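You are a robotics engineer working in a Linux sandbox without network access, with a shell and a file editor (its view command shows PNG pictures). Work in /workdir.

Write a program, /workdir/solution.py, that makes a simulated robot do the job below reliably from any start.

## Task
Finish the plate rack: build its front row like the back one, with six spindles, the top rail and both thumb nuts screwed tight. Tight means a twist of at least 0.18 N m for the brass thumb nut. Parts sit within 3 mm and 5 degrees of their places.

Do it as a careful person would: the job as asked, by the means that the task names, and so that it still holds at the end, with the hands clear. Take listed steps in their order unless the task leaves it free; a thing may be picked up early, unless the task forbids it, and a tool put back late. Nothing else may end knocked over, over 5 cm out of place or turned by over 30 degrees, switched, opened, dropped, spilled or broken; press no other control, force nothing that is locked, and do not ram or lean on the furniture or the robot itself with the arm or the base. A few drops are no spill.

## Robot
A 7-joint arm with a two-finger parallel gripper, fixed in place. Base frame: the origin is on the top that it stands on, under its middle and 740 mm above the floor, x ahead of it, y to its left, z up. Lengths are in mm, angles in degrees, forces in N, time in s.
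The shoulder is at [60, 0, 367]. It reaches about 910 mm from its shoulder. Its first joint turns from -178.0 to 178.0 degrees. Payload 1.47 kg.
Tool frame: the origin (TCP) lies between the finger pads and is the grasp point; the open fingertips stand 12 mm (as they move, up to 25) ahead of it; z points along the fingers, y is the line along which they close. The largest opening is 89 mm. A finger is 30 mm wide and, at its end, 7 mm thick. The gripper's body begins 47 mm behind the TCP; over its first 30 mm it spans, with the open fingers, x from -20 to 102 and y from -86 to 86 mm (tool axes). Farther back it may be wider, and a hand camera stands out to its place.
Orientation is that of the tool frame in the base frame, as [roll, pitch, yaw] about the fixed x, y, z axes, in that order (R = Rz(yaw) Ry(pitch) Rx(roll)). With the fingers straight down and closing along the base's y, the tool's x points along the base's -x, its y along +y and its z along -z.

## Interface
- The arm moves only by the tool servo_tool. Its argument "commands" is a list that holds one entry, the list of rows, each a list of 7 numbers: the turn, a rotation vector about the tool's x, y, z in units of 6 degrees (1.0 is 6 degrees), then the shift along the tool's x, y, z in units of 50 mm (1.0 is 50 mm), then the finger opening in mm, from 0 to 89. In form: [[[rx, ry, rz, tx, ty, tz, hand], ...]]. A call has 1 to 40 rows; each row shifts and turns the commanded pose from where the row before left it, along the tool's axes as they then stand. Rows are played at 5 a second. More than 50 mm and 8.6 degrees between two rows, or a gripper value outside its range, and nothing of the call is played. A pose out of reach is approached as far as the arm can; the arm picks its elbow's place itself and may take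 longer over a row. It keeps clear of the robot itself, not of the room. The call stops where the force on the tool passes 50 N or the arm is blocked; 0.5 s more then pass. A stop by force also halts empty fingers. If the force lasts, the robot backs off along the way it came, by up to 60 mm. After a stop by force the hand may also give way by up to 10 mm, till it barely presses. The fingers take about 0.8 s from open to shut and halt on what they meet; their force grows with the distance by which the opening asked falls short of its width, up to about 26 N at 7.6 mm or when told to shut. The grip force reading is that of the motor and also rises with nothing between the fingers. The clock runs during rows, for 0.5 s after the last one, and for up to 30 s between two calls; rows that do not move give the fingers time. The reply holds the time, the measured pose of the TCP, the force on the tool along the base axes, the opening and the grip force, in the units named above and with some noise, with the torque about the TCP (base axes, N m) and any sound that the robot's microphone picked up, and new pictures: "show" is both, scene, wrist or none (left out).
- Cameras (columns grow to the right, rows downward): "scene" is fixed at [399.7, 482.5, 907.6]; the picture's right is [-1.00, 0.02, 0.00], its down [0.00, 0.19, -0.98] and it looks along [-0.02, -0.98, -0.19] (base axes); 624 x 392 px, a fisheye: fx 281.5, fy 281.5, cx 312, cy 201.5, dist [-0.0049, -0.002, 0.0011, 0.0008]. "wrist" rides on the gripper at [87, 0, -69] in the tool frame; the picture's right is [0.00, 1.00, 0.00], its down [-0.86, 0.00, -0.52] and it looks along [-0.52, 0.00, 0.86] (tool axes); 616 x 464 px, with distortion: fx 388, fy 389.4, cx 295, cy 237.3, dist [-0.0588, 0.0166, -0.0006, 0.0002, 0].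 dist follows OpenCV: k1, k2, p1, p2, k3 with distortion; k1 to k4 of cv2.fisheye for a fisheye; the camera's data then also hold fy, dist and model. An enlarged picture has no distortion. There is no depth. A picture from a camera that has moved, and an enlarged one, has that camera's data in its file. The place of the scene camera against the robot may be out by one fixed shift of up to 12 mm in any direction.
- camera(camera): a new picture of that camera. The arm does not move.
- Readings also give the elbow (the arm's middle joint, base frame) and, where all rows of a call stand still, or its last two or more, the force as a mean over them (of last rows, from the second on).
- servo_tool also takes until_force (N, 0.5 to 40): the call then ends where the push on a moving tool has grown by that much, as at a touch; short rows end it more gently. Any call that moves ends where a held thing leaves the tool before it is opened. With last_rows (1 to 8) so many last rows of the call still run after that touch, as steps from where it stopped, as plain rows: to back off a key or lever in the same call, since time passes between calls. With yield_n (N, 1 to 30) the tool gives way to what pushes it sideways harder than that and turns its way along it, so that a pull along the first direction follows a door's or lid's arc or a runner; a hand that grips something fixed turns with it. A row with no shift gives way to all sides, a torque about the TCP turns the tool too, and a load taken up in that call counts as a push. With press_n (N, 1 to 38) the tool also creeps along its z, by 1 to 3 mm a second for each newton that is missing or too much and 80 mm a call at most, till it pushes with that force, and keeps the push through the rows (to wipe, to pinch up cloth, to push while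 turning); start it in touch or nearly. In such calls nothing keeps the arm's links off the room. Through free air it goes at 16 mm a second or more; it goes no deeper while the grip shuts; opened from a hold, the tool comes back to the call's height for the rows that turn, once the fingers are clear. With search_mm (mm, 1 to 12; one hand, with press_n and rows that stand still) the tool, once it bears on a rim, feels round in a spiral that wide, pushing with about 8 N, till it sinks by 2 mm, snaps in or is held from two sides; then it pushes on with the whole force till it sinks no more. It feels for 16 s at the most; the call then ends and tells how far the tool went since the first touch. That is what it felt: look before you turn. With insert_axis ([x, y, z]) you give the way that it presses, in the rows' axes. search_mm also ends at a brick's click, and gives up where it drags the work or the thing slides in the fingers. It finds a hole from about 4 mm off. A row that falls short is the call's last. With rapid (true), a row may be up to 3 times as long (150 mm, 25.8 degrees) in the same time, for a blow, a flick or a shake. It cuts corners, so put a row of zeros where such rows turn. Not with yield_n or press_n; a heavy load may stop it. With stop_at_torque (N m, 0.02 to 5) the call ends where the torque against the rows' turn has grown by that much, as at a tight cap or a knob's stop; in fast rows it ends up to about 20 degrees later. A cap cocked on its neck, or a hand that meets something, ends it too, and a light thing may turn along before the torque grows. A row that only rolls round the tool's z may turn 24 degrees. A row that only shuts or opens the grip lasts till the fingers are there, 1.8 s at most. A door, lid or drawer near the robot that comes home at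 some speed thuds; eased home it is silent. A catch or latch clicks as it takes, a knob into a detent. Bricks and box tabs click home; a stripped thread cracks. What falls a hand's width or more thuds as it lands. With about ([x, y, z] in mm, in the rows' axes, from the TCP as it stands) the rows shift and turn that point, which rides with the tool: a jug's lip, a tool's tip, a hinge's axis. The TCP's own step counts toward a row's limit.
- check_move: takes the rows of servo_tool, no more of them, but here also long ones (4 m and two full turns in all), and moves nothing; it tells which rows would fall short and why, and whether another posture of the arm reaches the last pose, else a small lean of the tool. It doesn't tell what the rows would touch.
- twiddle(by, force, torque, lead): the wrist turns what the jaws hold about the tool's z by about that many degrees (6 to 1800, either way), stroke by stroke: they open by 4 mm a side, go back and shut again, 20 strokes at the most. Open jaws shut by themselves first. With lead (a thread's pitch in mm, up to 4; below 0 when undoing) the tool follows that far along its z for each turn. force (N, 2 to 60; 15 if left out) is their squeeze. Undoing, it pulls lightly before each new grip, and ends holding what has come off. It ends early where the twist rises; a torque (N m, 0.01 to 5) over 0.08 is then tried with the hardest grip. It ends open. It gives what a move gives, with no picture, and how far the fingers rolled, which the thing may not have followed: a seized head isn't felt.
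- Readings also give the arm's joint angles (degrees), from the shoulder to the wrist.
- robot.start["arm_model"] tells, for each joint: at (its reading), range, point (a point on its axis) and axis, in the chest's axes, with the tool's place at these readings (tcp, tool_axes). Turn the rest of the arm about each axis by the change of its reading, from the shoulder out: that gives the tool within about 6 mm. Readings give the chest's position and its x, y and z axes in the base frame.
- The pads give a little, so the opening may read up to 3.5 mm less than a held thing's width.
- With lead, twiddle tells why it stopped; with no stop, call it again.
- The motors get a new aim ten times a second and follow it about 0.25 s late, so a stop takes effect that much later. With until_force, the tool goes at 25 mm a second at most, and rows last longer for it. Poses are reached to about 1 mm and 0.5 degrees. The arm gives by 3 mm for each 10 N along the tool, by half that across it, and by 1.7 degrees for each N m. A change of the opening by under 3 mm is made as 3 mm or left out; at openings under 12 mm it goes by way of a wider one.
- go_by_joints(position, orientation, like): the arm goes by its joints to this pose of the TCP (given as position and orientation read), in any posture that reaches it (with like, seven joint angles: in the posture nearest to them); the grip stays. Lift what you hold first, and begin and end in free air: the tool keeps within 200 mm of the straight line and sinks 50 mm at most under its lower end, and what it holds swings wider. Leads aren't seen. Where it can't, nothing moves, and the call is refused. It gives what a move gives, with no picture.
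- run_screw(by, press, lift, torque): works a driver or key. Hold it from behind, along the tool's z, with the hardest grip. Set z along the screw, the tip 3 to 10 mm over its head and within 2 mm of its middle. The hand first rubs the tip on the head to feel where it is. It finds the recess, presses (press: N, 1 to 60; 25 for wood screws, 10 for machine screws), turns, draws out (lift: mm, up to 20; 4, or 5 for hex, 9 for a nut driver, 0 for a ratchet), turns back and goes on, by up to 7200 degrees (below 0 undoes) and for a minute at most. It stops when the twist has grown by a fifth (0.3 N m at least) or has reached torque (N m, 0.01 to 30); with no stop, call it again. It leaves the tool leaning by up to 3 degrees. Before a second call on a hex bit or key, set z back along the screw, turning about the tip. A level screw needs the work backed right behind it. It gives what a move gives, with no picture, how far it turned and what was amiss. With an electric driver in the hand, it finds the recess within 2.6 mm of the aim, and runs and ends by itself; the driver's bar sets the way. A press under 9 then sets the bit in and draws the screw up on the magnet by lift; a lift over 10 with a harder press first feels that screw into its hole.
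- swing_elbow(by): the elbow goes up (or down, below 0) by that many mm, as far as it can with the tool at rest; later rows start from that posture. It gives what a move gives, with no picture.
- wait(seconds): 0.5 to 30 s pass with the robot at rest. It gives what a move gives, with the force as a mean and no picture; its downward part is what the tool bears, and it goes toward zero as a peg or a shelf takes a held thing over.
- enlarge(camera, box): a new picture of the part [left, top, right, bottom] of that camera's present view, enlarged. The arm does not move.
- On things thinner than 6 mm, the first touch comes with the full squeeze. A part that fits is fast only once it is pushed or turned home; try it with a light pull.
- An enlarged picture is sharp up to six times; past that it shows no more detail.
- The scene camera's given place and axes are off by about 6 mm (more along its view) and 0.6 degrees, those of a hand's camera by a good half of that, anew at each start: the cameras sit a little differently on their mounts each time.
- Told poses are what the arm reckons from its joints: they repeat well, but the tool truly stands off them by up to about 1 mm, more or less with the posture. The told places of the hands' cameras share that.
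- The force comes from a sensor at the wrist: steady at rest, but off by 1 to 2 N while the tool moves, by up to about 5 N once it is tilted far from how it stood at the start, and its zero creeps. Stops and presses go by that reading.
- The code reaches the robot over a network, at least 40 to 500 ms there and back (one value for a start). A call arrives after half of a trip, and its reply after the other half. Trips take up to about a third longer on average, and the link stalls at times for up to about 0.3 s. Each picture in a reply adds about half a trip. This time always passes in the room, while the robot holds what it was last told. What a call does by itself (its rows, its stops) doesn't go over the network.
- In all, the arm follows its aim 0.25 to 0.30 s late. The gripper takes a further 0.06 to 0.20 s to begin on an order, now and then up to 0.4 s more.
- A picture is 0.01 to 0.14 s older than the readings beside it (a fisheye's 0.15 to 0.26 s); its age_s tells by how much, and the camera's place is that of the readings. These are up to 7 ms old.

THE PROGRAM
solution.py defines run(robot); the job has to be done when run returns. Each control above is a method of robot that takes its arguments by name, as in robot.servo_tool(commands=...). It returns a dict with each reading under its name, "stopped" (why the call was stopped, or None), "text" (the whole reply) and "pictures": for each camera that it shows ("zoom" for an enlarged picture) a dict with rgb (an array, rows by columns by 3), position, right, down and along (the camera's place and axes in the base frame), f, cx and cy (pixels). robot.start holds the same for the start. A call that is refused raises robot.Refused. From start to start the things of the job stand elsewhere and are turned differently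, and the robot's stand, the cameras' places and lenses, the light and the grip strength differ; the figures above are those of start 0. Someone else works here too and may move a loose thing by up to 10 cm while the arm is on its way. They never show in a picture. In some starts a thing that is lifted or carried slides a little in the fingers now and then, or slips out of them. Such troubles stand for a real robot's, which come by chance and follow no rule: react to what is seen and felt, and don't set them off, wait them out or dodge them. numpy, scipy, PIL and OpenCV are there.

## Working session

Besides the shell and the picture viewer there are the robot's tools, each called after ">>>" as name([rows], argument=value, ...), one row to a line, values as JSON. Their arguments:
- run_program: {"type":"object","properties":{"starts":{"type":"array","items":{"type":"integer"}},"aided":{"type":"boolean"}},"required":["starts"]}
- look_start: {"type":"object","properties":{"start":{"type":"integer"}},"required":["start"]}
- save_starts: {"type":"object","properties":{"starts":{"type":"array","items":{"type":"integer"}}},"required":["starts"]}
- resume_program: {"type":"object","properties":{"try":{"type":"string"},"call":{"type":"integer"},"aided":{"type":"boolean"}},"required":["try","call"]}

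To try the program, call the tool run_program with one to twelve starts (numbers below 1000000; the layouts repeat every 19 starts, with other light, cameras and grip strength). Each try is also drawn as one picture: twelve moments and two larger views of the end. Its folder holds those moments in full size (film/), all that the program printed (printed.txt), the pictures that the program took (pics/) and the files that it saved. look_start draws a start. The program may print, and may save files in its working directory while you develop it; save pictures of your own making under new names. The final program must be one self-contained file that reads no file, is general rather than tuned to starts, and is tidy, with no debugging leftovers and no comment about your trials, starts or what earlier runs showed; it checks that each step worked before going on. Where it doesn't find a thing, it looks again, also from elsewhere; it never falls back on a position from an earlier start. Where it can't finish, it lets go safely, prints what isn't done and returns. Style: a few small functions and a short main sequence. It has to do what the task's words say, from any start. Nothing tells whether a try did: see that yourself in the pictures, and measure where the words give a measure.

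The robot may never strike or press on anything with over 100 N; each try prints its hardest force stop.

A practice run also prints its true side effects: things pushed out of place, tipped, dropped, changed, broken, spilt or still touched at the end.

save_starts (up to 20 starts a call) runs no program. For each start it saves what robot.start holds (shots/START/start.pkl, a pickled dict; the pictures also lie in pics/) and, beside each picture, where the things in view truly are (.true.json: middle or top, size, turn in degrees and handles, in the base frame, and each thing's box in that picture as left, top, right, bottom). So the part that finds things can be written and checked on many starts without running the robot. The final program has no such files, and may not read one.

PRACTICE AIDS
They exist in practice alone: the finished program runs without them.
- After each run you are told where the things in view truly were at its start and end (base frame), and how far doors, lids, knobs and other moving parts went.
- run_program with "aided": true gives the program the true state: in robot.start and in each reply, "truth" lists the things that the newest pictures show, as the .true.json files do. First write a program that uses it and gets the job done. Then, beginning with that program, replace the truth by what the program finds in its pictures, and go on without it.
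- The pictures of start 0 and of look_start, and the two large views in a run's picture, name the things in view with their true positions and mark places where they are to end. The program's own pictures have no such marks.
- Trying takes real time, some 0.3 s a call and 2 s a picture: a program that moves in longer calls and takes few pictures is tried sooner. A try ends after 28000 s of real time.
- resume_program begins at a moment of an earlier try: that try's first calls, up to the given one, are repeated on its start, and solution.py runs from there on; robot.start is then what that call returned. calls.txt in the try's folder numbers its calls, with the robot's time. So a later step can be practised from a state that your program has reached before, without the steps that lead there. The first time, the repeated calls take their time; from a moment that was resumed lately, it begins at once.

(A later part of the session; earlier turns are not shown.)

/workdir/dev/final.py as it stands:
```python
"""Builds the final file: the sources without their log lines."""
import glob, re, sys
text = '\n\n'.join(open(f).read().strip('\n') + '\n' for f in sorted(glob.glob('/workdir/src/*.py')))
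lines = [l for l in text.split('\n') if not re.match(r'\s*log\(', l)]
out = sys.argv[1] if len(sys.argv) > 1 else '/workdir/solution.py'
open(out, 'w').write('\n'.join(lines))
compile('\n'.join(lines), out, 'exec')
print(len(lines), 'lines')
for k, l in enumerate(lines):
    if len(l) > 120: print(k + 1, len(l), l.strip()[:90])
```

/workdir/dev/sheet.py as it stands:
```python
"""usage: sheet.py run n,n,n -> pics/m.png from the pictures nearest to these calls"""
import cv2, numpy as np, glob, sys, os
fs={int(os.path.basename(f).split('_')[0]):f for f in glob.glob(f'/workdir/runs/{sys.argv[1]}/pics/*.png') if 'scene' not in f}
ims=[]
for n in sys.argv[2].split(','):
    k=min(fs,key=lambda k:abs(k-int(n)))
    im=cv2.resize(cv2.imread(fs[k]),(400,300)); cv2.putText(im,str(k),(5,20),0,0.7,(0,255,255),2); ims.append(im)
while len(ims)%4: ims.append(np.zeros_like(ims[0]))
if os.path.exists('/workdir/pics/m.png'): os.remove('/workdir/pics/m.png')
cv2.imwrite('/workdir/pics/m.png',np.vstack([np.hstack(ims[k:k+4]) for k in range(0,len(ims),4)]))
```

```bash
cd /workdir && grep -h "TROUBLE" runs/05[34]*/log.txt runs/07*/log.txt | sed -E 's/^\[[0-9]+ [0-9]+s\] TROUBLE //; s/ \[.*//' | sort | uniq -c; grep -B6 -A16 "TROUBLE" runs/072_start253/log.txt | cut -c1-150; grep -h "confirm spindle" runs/05[34]*/log.txt runs/07*/log.txt | python -c "
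import sys,re,numpy as np
R=[(float(l.split()[4]),np.linalg.norm(np.array(re.findall(r'\[([^\]]*)\]',l)[1].split(),float))) for l in sys.stdin]
print(len(R),np.percentile(R,[0,1,5,50,95,99,100],axis=0).round(2).T)"; grep -B3 -A3 "lowered top rail True [4-9]\|lowered top rail True [1-3][0-9]" runs/072*/log.txt | cut -c1-170
```

```text
      9 the fingers are empty
      1 the hand did not get down to the thumb nut
      1 the spindle does not sit in its place
      6 the spindles' holders were not found
      5 the thumb nut was not found
[131 147s] option spindle 0 0.4 margin 4 r 740.0 lean 12.0 roll -0.0 at [ -7.   4. 131.] span 615.0 [-0. 51.  2.]
[134 151s] hover spindle 0.67 [-0.6  0.2  0. ]
[154 171s] held spindle 0.74 [0.6] [ 0.5 -0.1  0. ] true-seen [-0.2  0.6  0.7] tilt 0
[155 171s] socket 0.94 [-0.4 -0.4  0. ]
[161 182s] lowered spindle True 0.0 [0.1, -0.2, 0.7]
[164 185s] confirm spindle 0.65 [3.9 3.5 0. ] true-seen [-2.2 -1.1  0.5] tilt 2
[164 185s] TROUBLE the spindle does not sit in its place [-105.  -61.  227.] [('rail', [-0.0, -156.0, 20.0], 0, 0), ('nut', [-240.0, -150.0, 9.0], 0, 
[171 190s] recheck marks 8
[171 190s] recheck 8 0.03 [ 0.  -0.1 -0. ] [ 0.  0. -0.]
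[184 204s] standing 0.58 [ 4.9  3.7 -0.1] true-seen [-0.7  0.2  0.6] tilt 2
[189 207s] HOLE free
[192 208s] option spindle 0 0.01 margin 4 r 325.0 lean 0.0 roll -0.0 at [  2.  -3. 131.] span 254.0 [ 0. 32.  1.]
[196 214s] hover spindle 0.66 [-0.1 -0.   0. ]
[219 237s] held spindle 0.77 [0.7] [-0.  -0.1  0. ] true-seen [0.4 0.2 0.4] tilt 0
[220 237s] socket 0.93 [-0.3 -0.2  0. ]
[226 248s] lowered spindle True -0.2 [0.1, 0.0, 0.1]
[229 251s] confirm spindle 0.81 [-0.9 -0.7  0.1] true-seen [0.4 1.  0.4] tilt 0
[234 253s] HOLE free
[237 255s] option spindle 0 0.1 margin 4 r 264.0 lean -12.0 roll -0.0 at [  9.  -9. 133.] span 249.0 [-2. 47. -5.]
[241 260s] hover spindle 0.59 [-0.9 -0.   0. ]
[262 281s] held spindle 0.65 [0.7] [0.6 0.1 0.2] true-seen [-0.3  0.1  0.8] tilt 0
[263 281s] socket 0.93 [-0.6 -0.2  0. ]
[269 292s] lowered spindle True -0.0 [-0.3, 0.1, 0.2]
204 [[0.55 0.57 0.61 0.76 0.84 0.86 0.88]
 [0.1  0.2  0.24 0.78 1.41 2.19 5.24]]
runs/072_start255/log.txt-[323 446s] option top rail 0 5.11 margin 4 r 184.0 lean -24.0 roll -9.0 at [ 0.  1. 13.] span 220.0 [-21.  31. -25.]
runs/072_start255/log.txt-[326 454s] hover top rail 0.79 [-0.1  0.2 -0. ]
runs/072_start255/log.txt-[333 469s] held top rail 0.44 [ 0.2 -0.   0. ] [-0.   0.3  0.6] true-seen [ 0.6 -0.2 -0. ] tilt 5
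runs/072_start255/log.txt:[339 480s] lowered top rail True 29.6 [0.6, -0.2, 0.3]
runs/072_start255/log.txt-[342 483s] held top rail 0.54 [ 0.2 -0.1 -0. ] [-0.   0.3  0.7] true-seen [0.5 0.1 0.1] tilt 4
runs/072_start255/log.txt-[345 494s] lowered top rail True -0.5 [0.1, -0.4, 0.4]
runs/072_start255/log.txt-[348 498s] confirm top rail 0.56 [ 0.3  1.8 -0.1] true-seen [-0.2 -2.8  0.3] tilt 0
```

```bash
cd /workdir && python dev/final.py && cp solution.py dev/final_v13.py && rm -rf dev/src_v13 && cp -r src dev/src_v13 && diff dev/final_v12.py solution.py; grep -n "log(\|truth\|open(\|pickle" solution.py; awk 'length>120' solution.py | wc -l; python -m pyflakes solution.py 2>&1 | head; wc -l solution.py; grep -l "holders were not found\|nut was not found" runs/05[34]*/log.txt
```

```text
1695 lines
427c427,428
< # sink is how far it goes down into its place, and pushes are the forces tried there.
---
> # sink is how far it goes down into its place, slack how far short of that it may seem to stop,
> # and pushes are the forces tried there.
466c467
<     count, pushes = 6, (5, 12)
---
>     count, pushes, slack = 6, (5, 12), 3.5
495c496
<     count, pushes, sink = 1, (5, 12, 20), STUD_TIP - RAIL_TOP + RAIL_HEIGHT
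---
>     count, pushes, slack, sink = 1, (5, 12, 20), 3.5, STUD_TIP - RAIL_TOP + RAIL_HEIGHT
526c527
<     count, pushes = 2, (5, 12)
---
>     count, pushes, slack = 2, (5, 12), 1.5
538c539
<         return joined(circle(2.1, UP * NUT_LEAD_IN, 16), flanks(eye, 2.9, -4, NUT_LEAD_IN - 1.5, 8))
---
>         return joined(circle(2.0, UP * NUT_LEAD_IN, 24), flanks(eye, 2.9, -4, NUT_LEAD_IN - 1.5, 6))
542,546c543,548
<         slope = elevation(eye - UP * 10)
<         face, far, near = (NUT_HEIGHT, 15.2, 5.2) if slope > 0 else (0, 5.8, 15.8)
<         edges = [(circle(12.5, UP * far, 16, heading(-eye), 180), True),
<                  (circle(12.4, UP * (near if np.hypot(*eye[:2]) > 12 else far), 10, heading(eye), 120), True),
<                  (circle(3.3, UP * face, 16), abs(slope) > 18),
---
>         slope = elevation(eye - UP * KNURL)
>         face, rim, other_rim = (UP * (KNURL + np.copysign(1, slope) * z) for z in (5.5, 5, -5))
>         edges = [(circle(12.2, face, 16, heading(-eye), 180), abs(slope) < 60),
>                  (circle(12.65, rim, 16, heading(-eye), 180), abs(slope) >= 60),
>                  (circle(12.65, other_rim if np.hypot(*eye[:2]) > 12 else rim, 10, heading(eye), 120), True),
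>                  (circle(3.3, UP * NUT_HEIGHT * (slope > 0), 16), abs(slope) > 18),
548c550
<                  (flanks(eye, 12.5, 7, 14, 4), abs(slope) < 18)]
---
>                  (flanks(eye, 12.6, 7, 14, 4), abs(slope) < 18)]
1315c1317
< SHIFTS = [pose(p) for p in grid(*[np.arange(-9, 10, 1.5)] * 2).reshape(-1, 3)]
---
> SHIFTS, FINE_SHIFTS = ([pose(p) for p in grid(*[np.arange(-9, 9.1, step)] * 2).reshape(-1, 3)] for step in (1.5, 0.3))
1417c1419
<     """Measures the part in the fingers. Its height there is taken as known unless it has slid."""
---
>     """Measures the part in the fingers. Its height there is taken as about known unless it has slid."""
1424c1426,1427
<         seen, share = fit_outline(views, kind.outline, guess, np.multiply(IN_HAND, (1, 1, 0.02, 1, 1, 1)))
---
>         freedom = np.multiply(IN_HAND, (1, 1, 0.5 if kind is Nut else 0.02, 1, 1, 1))
>         seen, share = fit_outline(views, kind.outline, guess, freedom)
1433,1435c1436,1439
<     view = arm.zoom(apply(goal, UP * arm.load.sink), 50)
<     seen, share = refit([view], arm.load.socket, goal, goal @ SHIFTS, (3, 3, 0.01, 0.01, 0.01, 0.01))
<     return seen if share > 0.6 else goal
---
>     view, shape, places = arm.zoom(apply(goal, UP * arm.load.sink), 50), arm.load.socket, goal @ FINE_SHIFTS
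>     support = edge_support(view, places, shape(apply(inverse(goal), view.eye)), 0.3)
>     seen, share = fit_outline([view], shape, places[np.argmax(support)], (3, 3, 0.01, 0.01, 0.01, 0.01), 1.0)
>     return seen if share > 0.5 else goal
1438c1442
< def lower_into(arm, goal, sink):
---
> def lower_into(arm, goal, sink, slack=3.5):
1445c1449
<         if not 3 < short < sink - force / 3:
---
>         if not slack - 0.5 < short < sink - force / 3:
1447c1451
<     return met and abs(short) < 3.5
---
>     return met and -3.5 < short < slack
1468,1469c1472,1473
<             goal = measure_socket(arm, goal)
<             if lower_into(arm, goal @ pose((*probe, 0)), kind.sink):
---
>             socket = measure_socket(arm, goal)
>             if lower_into(arm, socket @ pose((*probe, 0)), kind.sink, kind.slack):
1471c1475
<                 return confirm(arm, kind, goal)
---
>                 return confirm(arm, kind, socket)
139:        self.light = np.log(self.rgb @ np.float32([0.5, 0.4, 0.1]) + 12)
140:        self.tint = np.log(cv2.GaussianBlur(self.rgb, (0, 0), 0.7) + 12)
0
python3.13: No module named pyflakes
1694 solution.py
runs/053_start176/log.txt
runs/053_start177/log.txt
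```

>>> run_program(starts=[258,259,260,261,262,263,264,265,266,267,268,269])

```text
start 258: the program ran to its end; ended at 1070 s after 465 calls; force stops 0; side effects: none; picture: runs/073_start258/film.png
truly, at the start (base frame, mm): plate rack middle [427.0, -369.0, 111.0], turned 178.0 degrees; maple spindle middle [664.0, -275.0, 100.0], turned -178.0 degrees; maple spindle middle [667.0, -345.0, 100.0], turned -178.0 degrees; maple spindle middle [669.0, -415.0, 100.0], turned -178.0 degrees; maple spindle middle [184.0, -291.0, 100.0], turned -178.0 degrees; maple spindle middle [187.0, -361.0, 100.0], turned -178.0 degrees; maple spindle middle [189.0, -431.0, 100.0], turned -178.0 degrees; walnut top rail middle [422.0, -203.0, 33.0], turned -178.0 degrees; brass thumb nut middle [662.0, -200.0, 22.0], turned -178.0 degrees; brass thumb nut middle [182.0, -216.0, 22.0], turned -178.0 degrees; plate rack kit board middle [426.0, -323.0, 19.0], turned -178.0 degrees
truly, at the end (base frame, mm): plate rack middle [426.0, -368.0, 111.0], turned 179.0 degrees; maple spindle middle [533.0, -310.0, 104.0], turned 168.0 degrees; maple spindle middle [491.0, -310.0, 104.0], turned 165.0 degrees; maple spindle middle [449.0, -309.0, 104.0], turned 150.0 degrees; maple spindle middle [365.0, -307.0, 104.0], turned -150.0 degrees; maple spindle middle [407.0, -308.0, 104.0], turned -151.0 degrees; maple spindle middle [323.0, -306.0, 104.0], turned -140.0 degrees; walnut top rail middle [428.0, -309.0, 183.0], turned 179.0 degrees; brass thumb nut middle [575.0, -312.0, 200.0], turned 166.0 degrees; brass thumb nut middle [281.0, -305.0, 200.0], turned -149.0 degrees; plate rack kit board middle [426.0, -323.0, 19.0], turned -178.0 degrees
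The front row is built and both thumb nuts are tight.

start 259: the program ran to its end; ended at 1010 s after 458 calls; force stops 0; side effects: none; picture: runs/073_start259/film.png
truly, at the start (base frame, mm): plate rack middle [582.0, 87.0, 231.0], turned 87.0 degrees; maple spindle middle [644.0, -157.0, 220.0], turned 87.0 degrees; maple spindle middle [574.0, -153.0, 220.0], turned 87.0 degrees; maple spindle middle [504.0, -150.0, 220.0], turned 87.0 degrees; maple spindle middle [669.0, 322.0, 220.0], turned 87.0 degrees; maple spindle middle [599.0, 326.0, 220.0], turned 87.0 degrees; maple spindle middle [529.0, 330.0, 220.0], turned 87.0 degrees; walnut top rail middle [737.0, 79.0, 153.0], turned 87.0 degrees; brass thumb nut middle [710.0, -177.0, 142.0], turned 154.0 degrees; brass thumb nut middle [744.0, 319.0, 142.0], turned 87.0 degrees
truly, at the end (base frame, mm): plate rack middle [581.0, 87.0, 231.0], turned 87.0 degrees; maple spindle middle [638.0, 21.0, 224.0], turned 132.0 degrees; maple spindle middle [640.0, 63.0, 224.0], turned 132.0 degrees; maple spindle middle [636.0, -21.0, 224.0], turned 72.0 degrees; maple spindle middle [645.0, 146.0, 224.0], turned 87.0 degrees; maple spindle middle [642.0, 104.0, 224.0], turned 87.0 degrees; maple spindle middle [647.0, 188.0, 224.0], turned 71.0 degrees; walnut top rail middle [641.0, 84.0, 303.0], turned 87.0 degrees; brass thumb nut middle [633.0, -63.0, 320.0], turned 148.0 degrees; brass thumb nut middle [649.0, 230.0, 320.0], turned 94.0 degrees; plate rack kit board middle [617.0, 85.0, 139.0], turned 87.0 degrees
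The front row is built and both thumb nuts are tight.

start 260: the program ran to its end; ended at 852 s after 463 calls; force stops 0; side effects: none; picture: runs/073_start260/film.png
truly, at the start (base frame, mm): plate rack middle [589.0, 2.0, 111.0], turned -134.0 degrees; maple spindle middle [701.0, 227.0, 100.0], turned -134.0 degrees; maple spindle middle [751.0, 179.0, 100.0], turned -134.0 degrees; maple spindle middle [802.0, 130.0, 100.0], turned -134.0 degrees; maple spindle middle [369.0, -120.0, 100.0], turned -134.0 degrees; maple spindle middle [419.0, -168.0, 100.0], turned -134.0 degrees; maple spindle middle [470.0, -217.0, 100.0], turned -134.0 degrees; walnut top rail middle [477.0, 109.0, 33.0], turned -134.0 degrees; brass thumb nut middle [629.0, 288.0, 22.0], turned 123.0 degrees; brass thumb nut middle [315.0, -68.0, 22.0], turned -134.0 degrees; plate rack kit board middle [564.0, 26.0, 19.0], turned -134.0 degrees
truly, at the end (base frame, mm): plate rack middle [588.0, 2.0, 111.0], turned -134.0 degrees; maple spindle middle [588.0, 89.0, 104.0], turned -148.0 degrees; maple spindle middle [559.0, 58.0, 104.0], turned -163.0 degrees; maple spindle middle [617.0, 119.0, 104.0], turned 122.0 degrees; maple spindle middle [501.0, -2.0, 104.0], turned -119.0 degrees; maple spindle middle [530.0, 28.0, 104.0], turned -103.0 degrees; maple spindle middle [472.0, -33.0, 104.0], turned -103.0 degrees; walnut top rail middle [545.0, 43.0, 183.0], turned -134.0 degrees; brass thumb nut middle [646.0, 150.0, 200.0], turned 106.0 degrees; brass thumb nut middle [443.0, -63.0, 200.0], turned -109.0 degrees; plate rack kit board middle [564.0, 26.0, 19.0], turned -134.0 degrees
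The front row is built and both thumb nuts are tight.

start 261: the program ran to its end; ended at 842 s after 473 calls; force stops 0; side effects: none; picture: runs/073_start261/film.png
truly, at the start (base frame, mm): plate rack middle [467.0, -317.0, 111.0], turned -179.0 degrees; maple spindle middle [707.0, -240.0, 100.0], turned -179.0 degrees; maple spindle middle [707.0, -310.0, 100.0], turned -179.0 degrees; maple spindle middle [708.0, -379.0, 100.0], turned -179.0 degrees; maple spindle middle [227.0, -245.0, 100.0], turned -179.0 degrees; maple spindle middle [227.0, -315.0, 100.0], turned -179.0 degrees; maple spindle middle [228.0, -385.0, 100.0], turned -179.0 degrees; walnut top rail middle [466.0, -162.0, 33.0], turned -179.0 degrees; brass thumb nut middle [724.0, -155.0, 22.0], turned -76.0 degrees; brass thumb nut middle [226.0, -170.0, 22.0], turned -179.0 degrees; plate rack kit board middle [467.0, -282.0, 19.0], turned -179.0 degrees
truly, at the end (base frame, mm): plate rack middle [467.0, -317.0, 111.0], turned -179.0 degrees; maple spindle middle [529.0, -257.0, 104.0], turned 150.0 degrees; maple spindle middle [487.0, -257.0, 104.0], turned 151.0 degrees; maple spindle middle [571.0, -256.0, 104.0], turned 151.0 degrees; maple spindle middle [403.0, -258.0, 104.0], turned -165.0 degrees; maple spindle middle [445.0, -258.0, 104.0], turned -165.0 degrees; maple spindle middle [361.0, -259.0, 104.0], turned -164.0 degrees; walnut top rail middle [466.0, -257.0, 183.0], turned -179.0 degrees; brass thumb nut middle [613.0, -256.0, 200.0], turned -92.0 degrees; brass thumb nut middle [319.0, -259.0, 200.0], turned -150.0 degrees; plate rack kit board middle [467.0, -282.0, 19.0], turned -179.0 degrees
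The front row is built and both thumb nuts are tight.

start 262: the program ran to its end; ended at 3762 s after 2001 calls; force stops 0; side effects: none; picture: runs/073_start262/film.png
truly, at the start (base frame, mm): plate rack middle [585.0, 88.0, 231.0], turned 87.0 degrees; maple spindle middle [646.0, -156.0, 220.0], turned 87.0 degrees; maple spindle middle [576.0, -152.0, 220.0], turned 87.0 degrees; maple spindle middle [506.0, -148.0, 220.0], turned 87.0 degrees; maple spindle middle [674.0, 323.0, 220.0], turned 87.0 degrees; maple spindle middle [604.0, 327.0, 220.0], turned 87.0 degrees; maple spindle middle [534.0, 331.0, 220.0], turned 87.0 degrees; walnut top rail middle [740.0, 79.0, 153.0], turned 87.0 degrees; brass thumb nut middle [721.0, -161.0, 142.0], turned 87.0 degrees; brass thumb nut middle [749.0, 319.0, 142.0], turned 87.0 degrees; plate rack kit board middle [620.0, 86.0, 139.0], turned 87.0 degrees
truly, at the end (base frame, mm): plate rack middle [585.0, 88.0, 231.0], turned 87.0 degrees; maple spindle middle [641.0, 21.0, 224.0], turned 132.0 degrees; maple spindle middle [644.0, 63.0, 224.0], turned 132.0 degrees; maple spindle middle [651.0, 189.0, 224.0], turned 128.0 degrees; maple spindle middle [646.0, 105.0, 224.0], turned 86.0 degrees; maple spindle middle [639.0, -20.0, 224.0], turned 27.0 degrees; maple spindle middle [649.0, 147.0, 224.0], turned 72.0 degrees; walnut top rail middle [646.0, 84.0, 303.0], turned 87.0 degrees; brass thumb nut middle [637.0, -62.0, 320.0], turned 65.0 degrees; brass thumb nut middle [654.0, 231.0, 320.0], turned 97.0 degrees; plate rack kit board middle [620.0, 86.0, 139.0], turned 87.0 degrees
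Trouble: the spindle is not where it was.
Trouble: the hand did not get down to the spindle.
Trouble: the spindle is not where it was.
Trouble: the spindle is not where it was.
Trouble: the hand did not get down to the spindle.
Trouble: the hand did not get down to the spindle.
Trouble: the spindle is not where it was.
The front row is built and both thumb nuts are tight.

start 263: the program ran to its end; ended at 829 s after 464 calls; force stops 0; side effects: none; picture: runs/073_start263/film.png
truly, at the start (base frame, mm): plate rack middle [550.0, 68.0, 111.0], turned -135.0 degrees; maple spindle middle [665.0, 292.0, 100.0], turned -135.0 degrees; maple spindle middle [714.0, 243.0, 100.0], turned -135.0 degrees; maple spindle middle [764.0, 194.0, 100.0], turned -135.0 degrees; maple spindle middle [328.0, -50.0, 100.0], turned -135.0 degrees; maple spindle middle [378.0, -99.0, 100.0], turned -135.0 degrees; maple spindle middle [427.0, -148.0, 100.0], turned -135.0 degrees; walnut top rail middle [439.0, 177.0, 33.0], turned -135.0 degrees; brass thumb nut middle [611.0, 345.0, 22.0], turned -135.0 degrees; brass thumb nut middle [274.0, 3.0, 22.0], turned -135.0 degrees; plate rack kit board middle [525.0, 93.0, 19.0], turned -135.0 degrees
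truly, at the end (base frame, mm): plate rack middle [549.0, 68.0, 111.0], turned -135.0 degrees; maple spindle middle [550.0, 155.0, 104.0], turned -165.0 degrees; maple spindle middle [521.0, 126.0, 104.0], turned -165.0 degrees; maple spindle middle [580.0, 185.0, 104.0], turned -150.0 degrees; maple spindle middle [462.0, 66.0, 104.0], turned -120.0 degrees; maple spindle middle [491.0, 96.0, 104.0], turned -121.0 degrees; maple spindle middle [432.0, 36.0, 104.0], turned -120.0 degrees; walnut top rail middle [507.0, 111.0, 183.0], turned -135.0 degrees; brass thumb nut middle [609.0, 215.0, 200.0], turned -151.0 degrees; brass thumb nut middle [403.0, 6.0, 200.0], turned -108.0 degrees; plate rack kit board middle [525.0, 93.0, 19.0], turned -135.0 degrees
The front row is built and both thumb nuts are tight.

start 264: the program ran to its end; ended at 1460 s after 793 calls; force stops 0; side effects: none; picture: runs/073_start264/film.png
truly, at the start (base frame, mm): plate rack middle [414.0, 417.0, 111.0], turned -89.0 degrees; maple spindle middle [335.0, 656.0, 100.0], turned -89.0 degrees; maple spindle middle [405.0, 657.0, 100.0], turned -89.0 degrees; maple spindle middle [475.0, 658.0, 100.0], turned -89.0 degrees; maple spindle middle [343.0, 176.0, 100.0], turned -89.0 degrees; maple spindle middle [413.0, 177.0, 100.0], turned -89.0 degrees; maple spindle middle [483.0, 178.0, 100.0], turned -89.0 degrees; walnut top rail middle [259.0, 415.0, 33.0], turned -89.0 degrees; brass thumb nut middle [277.0, 636.0, 22.0], turned 37.0 degrees; brass thumb nut middle [268.0, 175.0, 22.0], turned -89.0 degrees; plate rack kit board middle [379.0, 416.0, 19.0], turned -89.0 degrees
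truly, at the end (base frame, mm): plate rack middle [413.0, 417.0, 111.0], turned -89.0 degrees; maple spindle middle [352.0, 479.0, 104.0], turned -104.0 degrees; maple spindle middle [353.0, 437.0, 104.0], turned -14.0 degrees; maple spindle middle [351.0, 521.0, 104.0], turned -120.0 degrees; maple spindle middle [354.0, 353.0, 104.0], turned -77.0 degrees; maple spindle middle [353.0, 395.0, 104.0], turned -75.0 degrees; maple spindle middle [355.0, 311.0, 104.0], turned -59.0 degrees; walnut top rail middle [353.0, 416.0, 183.0], turned -89.0 degrees; brass thumb nut middle [351.0, 563.0, 200.0], turned 16.0 degrees; brass thumb nut middle [356.0, 269.0, 200.0], turned 100.0 degrees; plate rack kit board middle [379.0, 416.0, 19.0], turned -89.0 degrees
Trouble: the fingers are empty.
Trouble: the fingers are empty.
Trouble: the fingers are empty.
Trouble: the thumb nut is not where it was.
The front row is built and both thumb nuts are tight.

start 265: the program ran to its end; ended at 920 s after 468 calls; force stops 0; side effects: none; picture: runs/073_start265/film.png
truly, at the start (base frame, mm): plate rack middle [344.0, 158.0, 111.0], turned -89.0 degrees; maple spindle middle [266.0, 398.0, 100.0], turned -89.0 degrees; maple spindle middle [336.0, 398.0, 100.0], turned -89.0 degrees; maple spindle middle [406.0, 399.0, 100.0], turned -89.0 degrees; maple spindle middle [271.0, -82.0, 100.0], turned -89.0 degrees; maple spindle middle [341.0, -82.0, 100.0], turned -89.0 degrees; maple spindle middle [411.0, -81.0, 100.0], turned -89.0 degrees; walnut top rail middle [189.0, 157.0, 33.0], turned -89.0 degrees; brass thumb nut middle [198.0, 412.0, 22.0], turned 54.0 degrees; brass thumb nut middle [196.0, -83.0, 22.0], turned -89.0 degrees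; plate rack kit board middle [309.0, 158.0, 19.0], turned -89.0 degrees; cup hinge middle [520.0, 535.0, 22.0], turned -94.0 degrees; cup hinge middle [570.0, 533.0, 22.0], turned -88.0 degrees; cup hinge middle [517.0, 608.0, 22.0], turned -92.0 degrees
truly, at the end (base frame, mm): plate rack middle [343.0, 158.0, 111.0], turned -90.0 degrees; maple spindle middle [282.0, 220.0, 104.0], turned -102.0 degrees; maple spindle middle [282.0, 178.0, 104.0], turned -102.0 degrees; maple spindle middle [282.0, 262.0, 104.0], turned -90.0 degrees; maple spindle middle [283.0, 94.0, 104.0], turned -44.0 degrees; maple spindle middle [283.0, 136.0, 104.0], turned -48.0 degrees; maple spindle middle [284.0, 52.0, 104.0], turned -32.0 degrees; walnut top rail middle [283.0, 157.0, 183.0], turned -89.0 degrees; brass thumb nut middle [281.0, 304.0, 200.0], turned 31.0 degrees; brass thumb nut middle [284.0, 10.0, 200.0], turned -63.0 degrees; plate rack kit board middle [309.0, 158.0, 19.0], turned -89.0 degrees
The front row is built and both thumb nuts are tight.

start 266: the program ran to its end; ended at 952 s after 528 calls; force stops 0; side effects: none; picture: runs/073_start266/film.png
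truly, at the start (base frame, mm): plate rack middle [574.0, 78.0, 231.0], turned 90.0 degrees; maple spindle middle [648.0, -163.0, 220.0], turned 90.0 degrees; maple spindle middle [578.0, -162.0, 220.0], turned 90.0 degrees; maple spindle middle [508.0, -162.0, 220.0], turned 90.0 degrees; maple spindle middle [650.0, 317.0, 220.0], turned 90.0 degrees; maple spindle middle [580.0, 318.0, 220.0], turned 90.0 degrees; maple spindle middle [510.0, 318.0, 220.0], turned 90.0 degrees; walnut top rail middle [729.0, 77.0, 153.0], turned 90.0 degrees; brass thumb nut middle [723.0, -163.0, 142.0], turned 90.0 degrees; brass thumb nut middle [725.0, 317.0, 142.0], turned 90.0 degrees; plate rack kit board middle [609.0, 77.0, 139.0], turned 90.0 degrees
truly, at the end (base frame, mm): plate rack middle [574.0, 78.0, 231.0], turned 90.0 degrees; maple spindle middle [634.0, 14.0, 224.0], turned 134.0 degrees; maple spindle middle [634.0, 56.0, 224.0], turned 133.0 degrees; maple spindle middle [634.0, -28.0, 224.0], turned 71.0 degrees; maple spindle middle [634.0, 140.0, 224.0], turned 90.0 degrees; maple spindle middle [634.0, 98.0, 224.0], turned 89.0 degrees; maple spindle middle [635.0, 182.0, 224.0], turned 90.0 degrees; walnut top rail middle [635.0, 77.0, 303.0], turned 90.0 degrees; brass thumb nut middle [634.0, -70.0, 320.0], turned 119.0 degrees; brass thumb nut middle [635.0, 224.0, 320.0], turned 65.0 degrees; plate rack kit board middle [609.0, 77.0, 139.0], turned 90.0 degrees
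Trouble: the spindle does not sit in its place.
Trouble: the fingers are empty.
The front row is built and both thumb nuts are tight.

start 267: the program ran to its end; ended at 848 s after 474 calls; force stops 0; side effects: none; picture: runs/073_start267/film.png
truly, at the start (base frame, mm): plate rack middle [562.0, 87.0, 231.0], turned 91.0 degrees; maple spindle middle [639.0, -152.0, 220.0], turned 91.0 degrees; maple spindle middle [569.0, -152.0, 220.0], turned 91.0 degrees; maple spindle middle [499.0, -153.0, 220.0], turned 91.0 degrees; maple spindle middle [635.0, 328.0, 220.0], turned 91.0 degrees; maple spindle middle [565.0, 327.0, 220.0], turned 91.0 degrees; maple spindle middle [495.0, 327.0, 220.0], turned 91.0 degrees; walnut top rail middle [717.0, 89.0, 153.0], turned 91.0 degrees; brass thumb nut middle [714.0, -151.0, 142.0], turned 91.0 degrees; brass thumb nut middle [710.0, 329.0, 142.0], turned 91.0 degrees; plate rack kit board middle [597.0, 88.0, 139.0], turned 91.0 degrees
truly, at the end (base frame, mm): plate rack middle [562.0, 88.0, 231.0], turned 90.0 degrees; maple spindle middle [622.0, 25.0, 224.0], turned 76.0 degrees; maple spindle middle [622.0, 67.0, 224.0], turned 134.0 degrees; maple spindle middle [622.0, -17.0, 224.0], turned 76.0 degrees; maple spindle middle [621.0, 151.0, 224.0], turned 90.0 degrees; maple spindle middle [621.0, 109.0, 224.0], turned 30.0 degrees; maple spindle middle [621.0, 193.0, 224.0], turned 90.0 degrees; walnut top rail middle [622.0, 88.0, 303.0], turned 91.0 degrees; brass thumb nut middle [623.0, -59.0, 320.0], turned 104.0 degrees; brass thumb nut middle [620.0, 235.0, 320.0], turned 68.0 degrees; plate rack kit board middle [597.0, 88.0, 139.0], turned 91.0 degrees
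The front row is built and both thumb nuts are tight.

start 268: the program ran to its end; ended at 1722 s after 1026 calls; force stops 0; side effects: none; picture: runs/073_start268/film.png
truly, at the start (base frame, mm): plate rack middle [358.0, 155.0, 111.0], turned -92.0 degrees; maple spindle middle [292.0, 398.0, 100.0], turned -92.0 degrees; maple spindle middle [362.0, 395.0, 100.0], turned -92.0 degrees; maple spindle middle [432.0, 393.0, 100.0], turned -92.0 degrees; maple spindle middle [275.0, -82.0, 100.0], turned -92.0 degrees; maple spindle middle [344.0, -84.0, 100.0], turned -92.0 degrees; maple spindle middle [414.0, -87.0, 100.0], turned -92.0 degrees; walnut top rail middle [203.0, 161.0, 33.0], turned -92.0 degrees; brass thumb nut middle [217.0, 401.0, 22.0], turned -92.0 degrees; brass thumb nut middle [200.0, -79.0, 22.0], turned -92.0 degrees; plate rack kit board middle [323.0, 157.0, 19.0], turned -92.0 degrees
truly, at the end (base frame, mm): plate rack middle [350.0, 150.0, 111.0], turned -90.0 degrees; maple spindle middle [290.0, 213.0, 104.0], turned -101.0 degrees; maple spindle middle [290.0, 171.0, 104.0], turned -116.0 degrees; maple spindle middle [289.0, 255.0, 104.0], turned -87.0 degrees; maple spindle middle [290.0, 87.0, 104.0], turned -45.0 degrees; maple spindle middle [290.0, 129.0, 104.0], turned -42.0 degrees; maple spindle middle [290.0, 45.0, 104.0], turned -30.0 degrees; walnut top rail middle [289.0, 150.0, 183.0], turned -90.0 degrees; brass thumb nut middle [290.0, 297.0, 200.0], turned -123.0 degrees; brass thumb nut middle [448.0, 384.0, 22.0], turned -13.0 degrees; cup hinge middle [520.0, 535.0, 22.0], turned -94.0 degrees; cup hinge middle [570.0, 533.0, 22.0], turned -88.0 degrees; cup hinge middle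 [517.0, 608.0, 22.0], turned -92.0 degrees; cup hinge middle [621.0, 537.0, 22.0], turned -87.0 degrees; cup hinge middle [569.0, 612.0, 22.0], turned -89.0 degrees; cup hinge tray middle [570.0, 610.0, 15.0], turned -90.0 degrees
Trouble: the fingers are empty.
Trouble: the fingers are empty.
Trouble: the arm was stopped: out of reach, approached as far as the arm can.
Trouble: the arm was stopped: out of reach, approached as far as the arm can.
Trouble: the fingers are empty.
Trouble: the fingers are empty.
Stopped, because 6 attempts failed. Not done: putting on the second nut, tightening the second nut, the last look at the rack.

start 269: the program ran to its end; ended at 1141 s after 523 calls; force stops 0; side effects: none; picture: runs/073_start269/film.png
truly, at the start (base frame, mm): plate rack middle [350.0, 427.0, 111.0], turned -93.0 degrees; maple spindle middle [289.0, 670.0, 100.0], turned -93.0 degrees; maple spindle middle [359.0, 667.0, 100.0], turned -93.0 degrees; maple spindle middle [428.0, 663.0, 100.0], turned -93.0 degrees; maple spindle middle [262.0, 191.0, 100.0], turned -93.0 degrees; maple spindle middle [332.0, 187.0, 100.0], turned -93.0 degrees; maple spindle middle [402.0, 183.0, 100.0], turned -93.0 degrees; walnut top rail middle [196.0, 435.0, 33.0], turned -93.0 degrees; brass thumb nut middle [214.0, 674.0, 22.0], turned -93.0 degrees; brass thumb nut middle [188.0, 195.0, 22.0], turned -93.0 degrees; plate rack kit board middle [316.0, 429.0, 19.0], turned -93.0 degrees
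truly, at the end (base frame, mm): plate rack middle [350.0, 426.0, 111.0], turned -93.0 degrees; maple spindle middle [293.0, 492.0, 104.0], turned -123.0 degrees; maple spindle middle [291.0, 450.0, 104.0], turned -141.0 degrees; maple spindle middle [295.0, 534.0, 104.0], turned -121.0 degrees; maple spindle middle [287.0, 366.0, 104.0], turned -93.0 degrees; maple spindle middle [289.0, 408.0, 104.0], turned -93.0 degrees; maple spindle middle [284.0, 324.0, 104.0], turned -78.0 degrees; walnut top rail middle [290.0, 430.0, 183.0], turned -93.0 degrees; brass thumb nut middle [297.0, 576.0, 200.0], turned -113.0 degrees; brass thumb nut middle [282.0, 282.0, 200.0], turned -64.0 degrees; plate rack kit board middle [316.0, 428.0, 19.0], turned -93.0 degrees
Trouble: the fingers are empty.
The front row is built and both thumb nuts are tight.
```

```bash
cd /workdir; ls runs/073_start268/pics | grep png | sort -n | sed 's/_wrist.png/w/; s/_zoom.png/z/' | tr '\n' ' ' | cut -c300-; echo; echo; ls runs/073_start262/pics | grep png | sort -n | sed 's/_wrist.png/w/; s/_zoom.png/z/' | tr '\n' ' ' | cut -c1-900
```

```text
212w 219z 221z 223z 226z 228z 230z 232z 234z 236z 237z 238z 248z 260w 265z 268z 270z 272z 274z 276z 278z 280z 281z 282z 292z 304w 309z 311z 314z 316z 318z 320z 322z 323z 324z 331z 338w 341w 344w 347w 351w 358w 365w 375w 384w 391w 398w 408z 410z 415z 441w 448w 465w 467w 470w 473w 476w 479w 483z 487z 490z 495z 525w 529w 532w 536w 540z 543z 547z 551z 581w 584w 588w 592w 596z 600z 604z 608z 619w 637w 639w 642w 646w 650w 655w 659z 663z 667z 671z 704w 706w 709w 712w 715w 719w 723z 727z 731z 735z 770w 772w 775w 778w 782w 786w 791z 795z 799z 803z 822w 824w 827w 831w 834w 837w 840z 843z 846z 849z 872w 876w 880w 884w 888z 891z 895z 900z 904z 908z 912z 916z 920w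 924w 928w 932w 936z 939z 943z 947z 952w 956w 959w 962w 965w 968w 971w 974w 977w 980w 983w 986w 991w 995w 999w 1004w 1011w 1014w 1018w 1021w 1025w 1029w 1033w 1037w 1041w 1045w 1049w 1053w 1057w 1062w 1065z 1068z 1071z 1075z 


000_scene.png 000w 004w 006w 009w 011w 014w 016w 020w 023w 027w 030w 032w 035w 039w 041w 044w 046w 049w 051w 065w 075z 077z 080z 082z 084z 087z 089z 091z 094z 096z 097z 098z 106z 118w 128z 130z 132z 134z 137z 139z 141z 143z 146z 147z 148z 158z 170w 177w 181z 184z 187z 192z 196w 201w 205w 210w 214z 219z 223z 227z 245w 248z 251z 256z 260z 267w 272z 274z 276z 278z 281z 283z 285z 287z 289z 291z 293z 295z 296z 297z 304z 312w 316w 319w 323w 326z 330z 333z 336z 340w 345w 349w 353w 357z 362z 365z 369z 372w 376w 379w 382w 386w 389w 394w 398w 402z 405z 409z 414z 417z 420z 424z 428z 433w 436w 440w 444w 447w 451w 454w 458w 461z 464z 467z 472z 475w 478w 481w 484w 488w 493w 497w 501w 505z 509z 513z 518z 522z 526z 530z 534z 545w 553w 557z 561z 565z 569z 573w 578w 582w 586w 590z 594z 598z 602z 607z 611z 615z 619z 623w 627w 631w 636w 640z 644z 648z 652z 656z 660z 665z 669z 673w 677w 681w 685w 688z 691z 6
```

View /workdir/runs/073_start268/film.png

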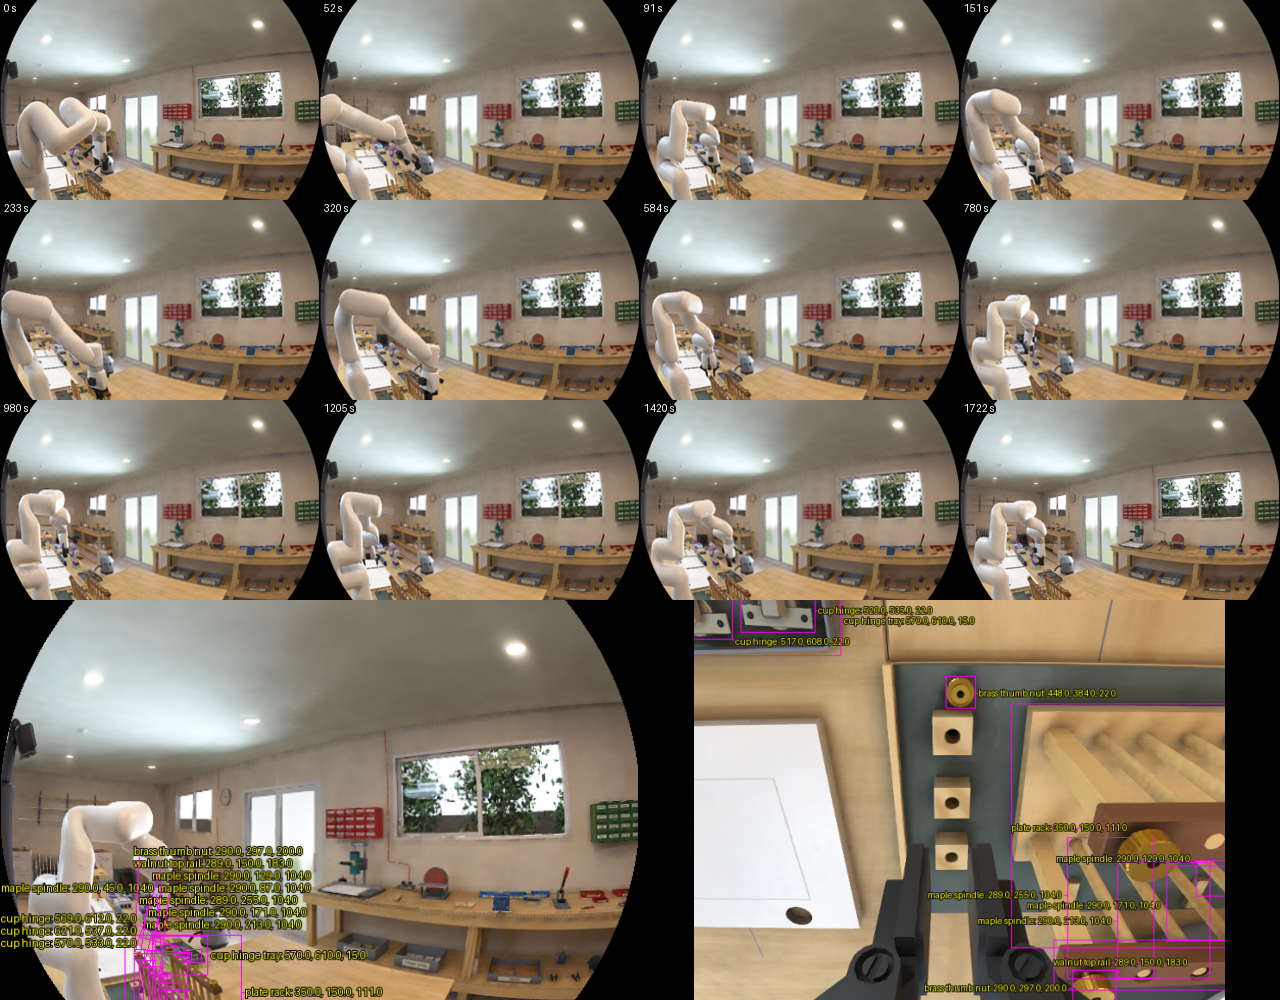

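```bash
cd /workdir && sed -i 's/(400,300)/(320,240)/; s/len(ims)%4/len(ims)%5/; s/ims\[k:k+4\]/ims[k:k+5]/; s/len(ims),4)/len(ims),5)/' dev/sheet.py && python dev/sheet.py 073_start268 448,483,487,540,543,596,600,619,659,663,723,727,791,795,840,843,888,904,920,936,1011,1049,1053,1065,1068
```

```text
(no output)
```

View /workdir/pics/m.png

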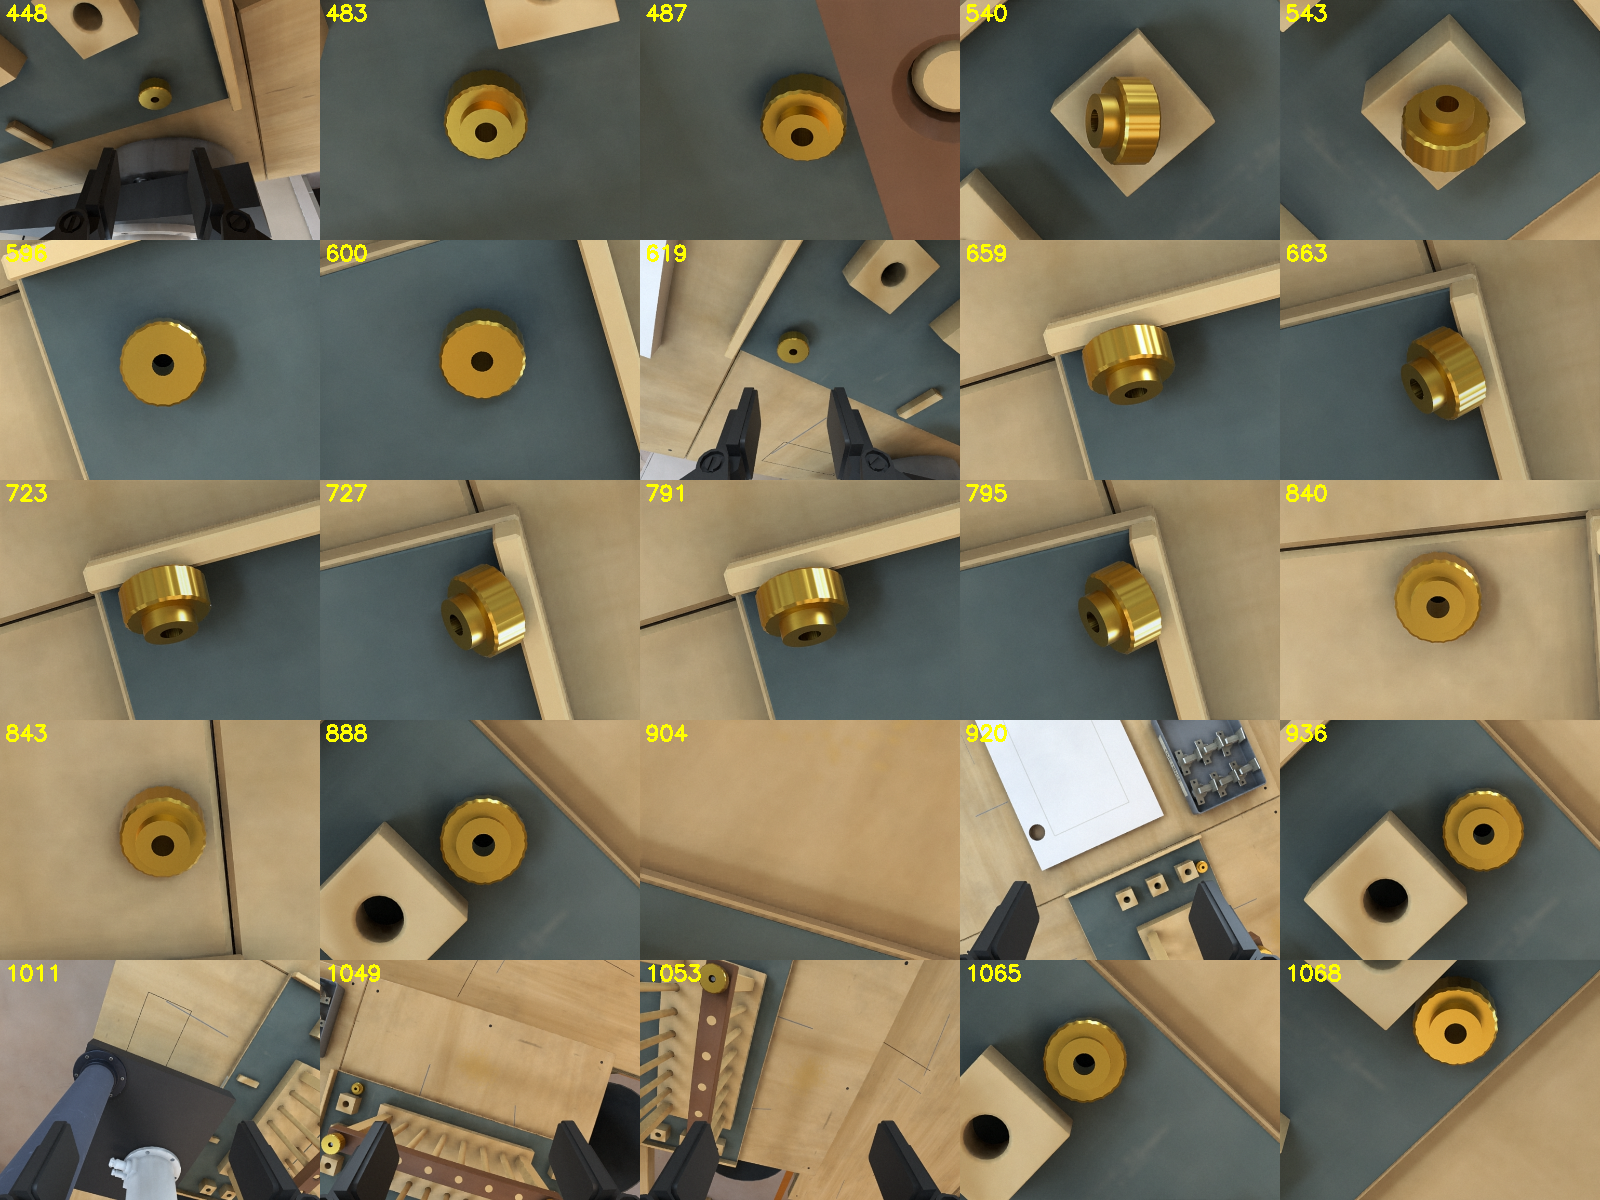

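```bash
cd /workdir && python dev/sheet.py 073_start262 170,196,214,219,223,245,248,267,297,304,312,326,330,357,420,545,553,573,590,594
```

```text
(no output)
```

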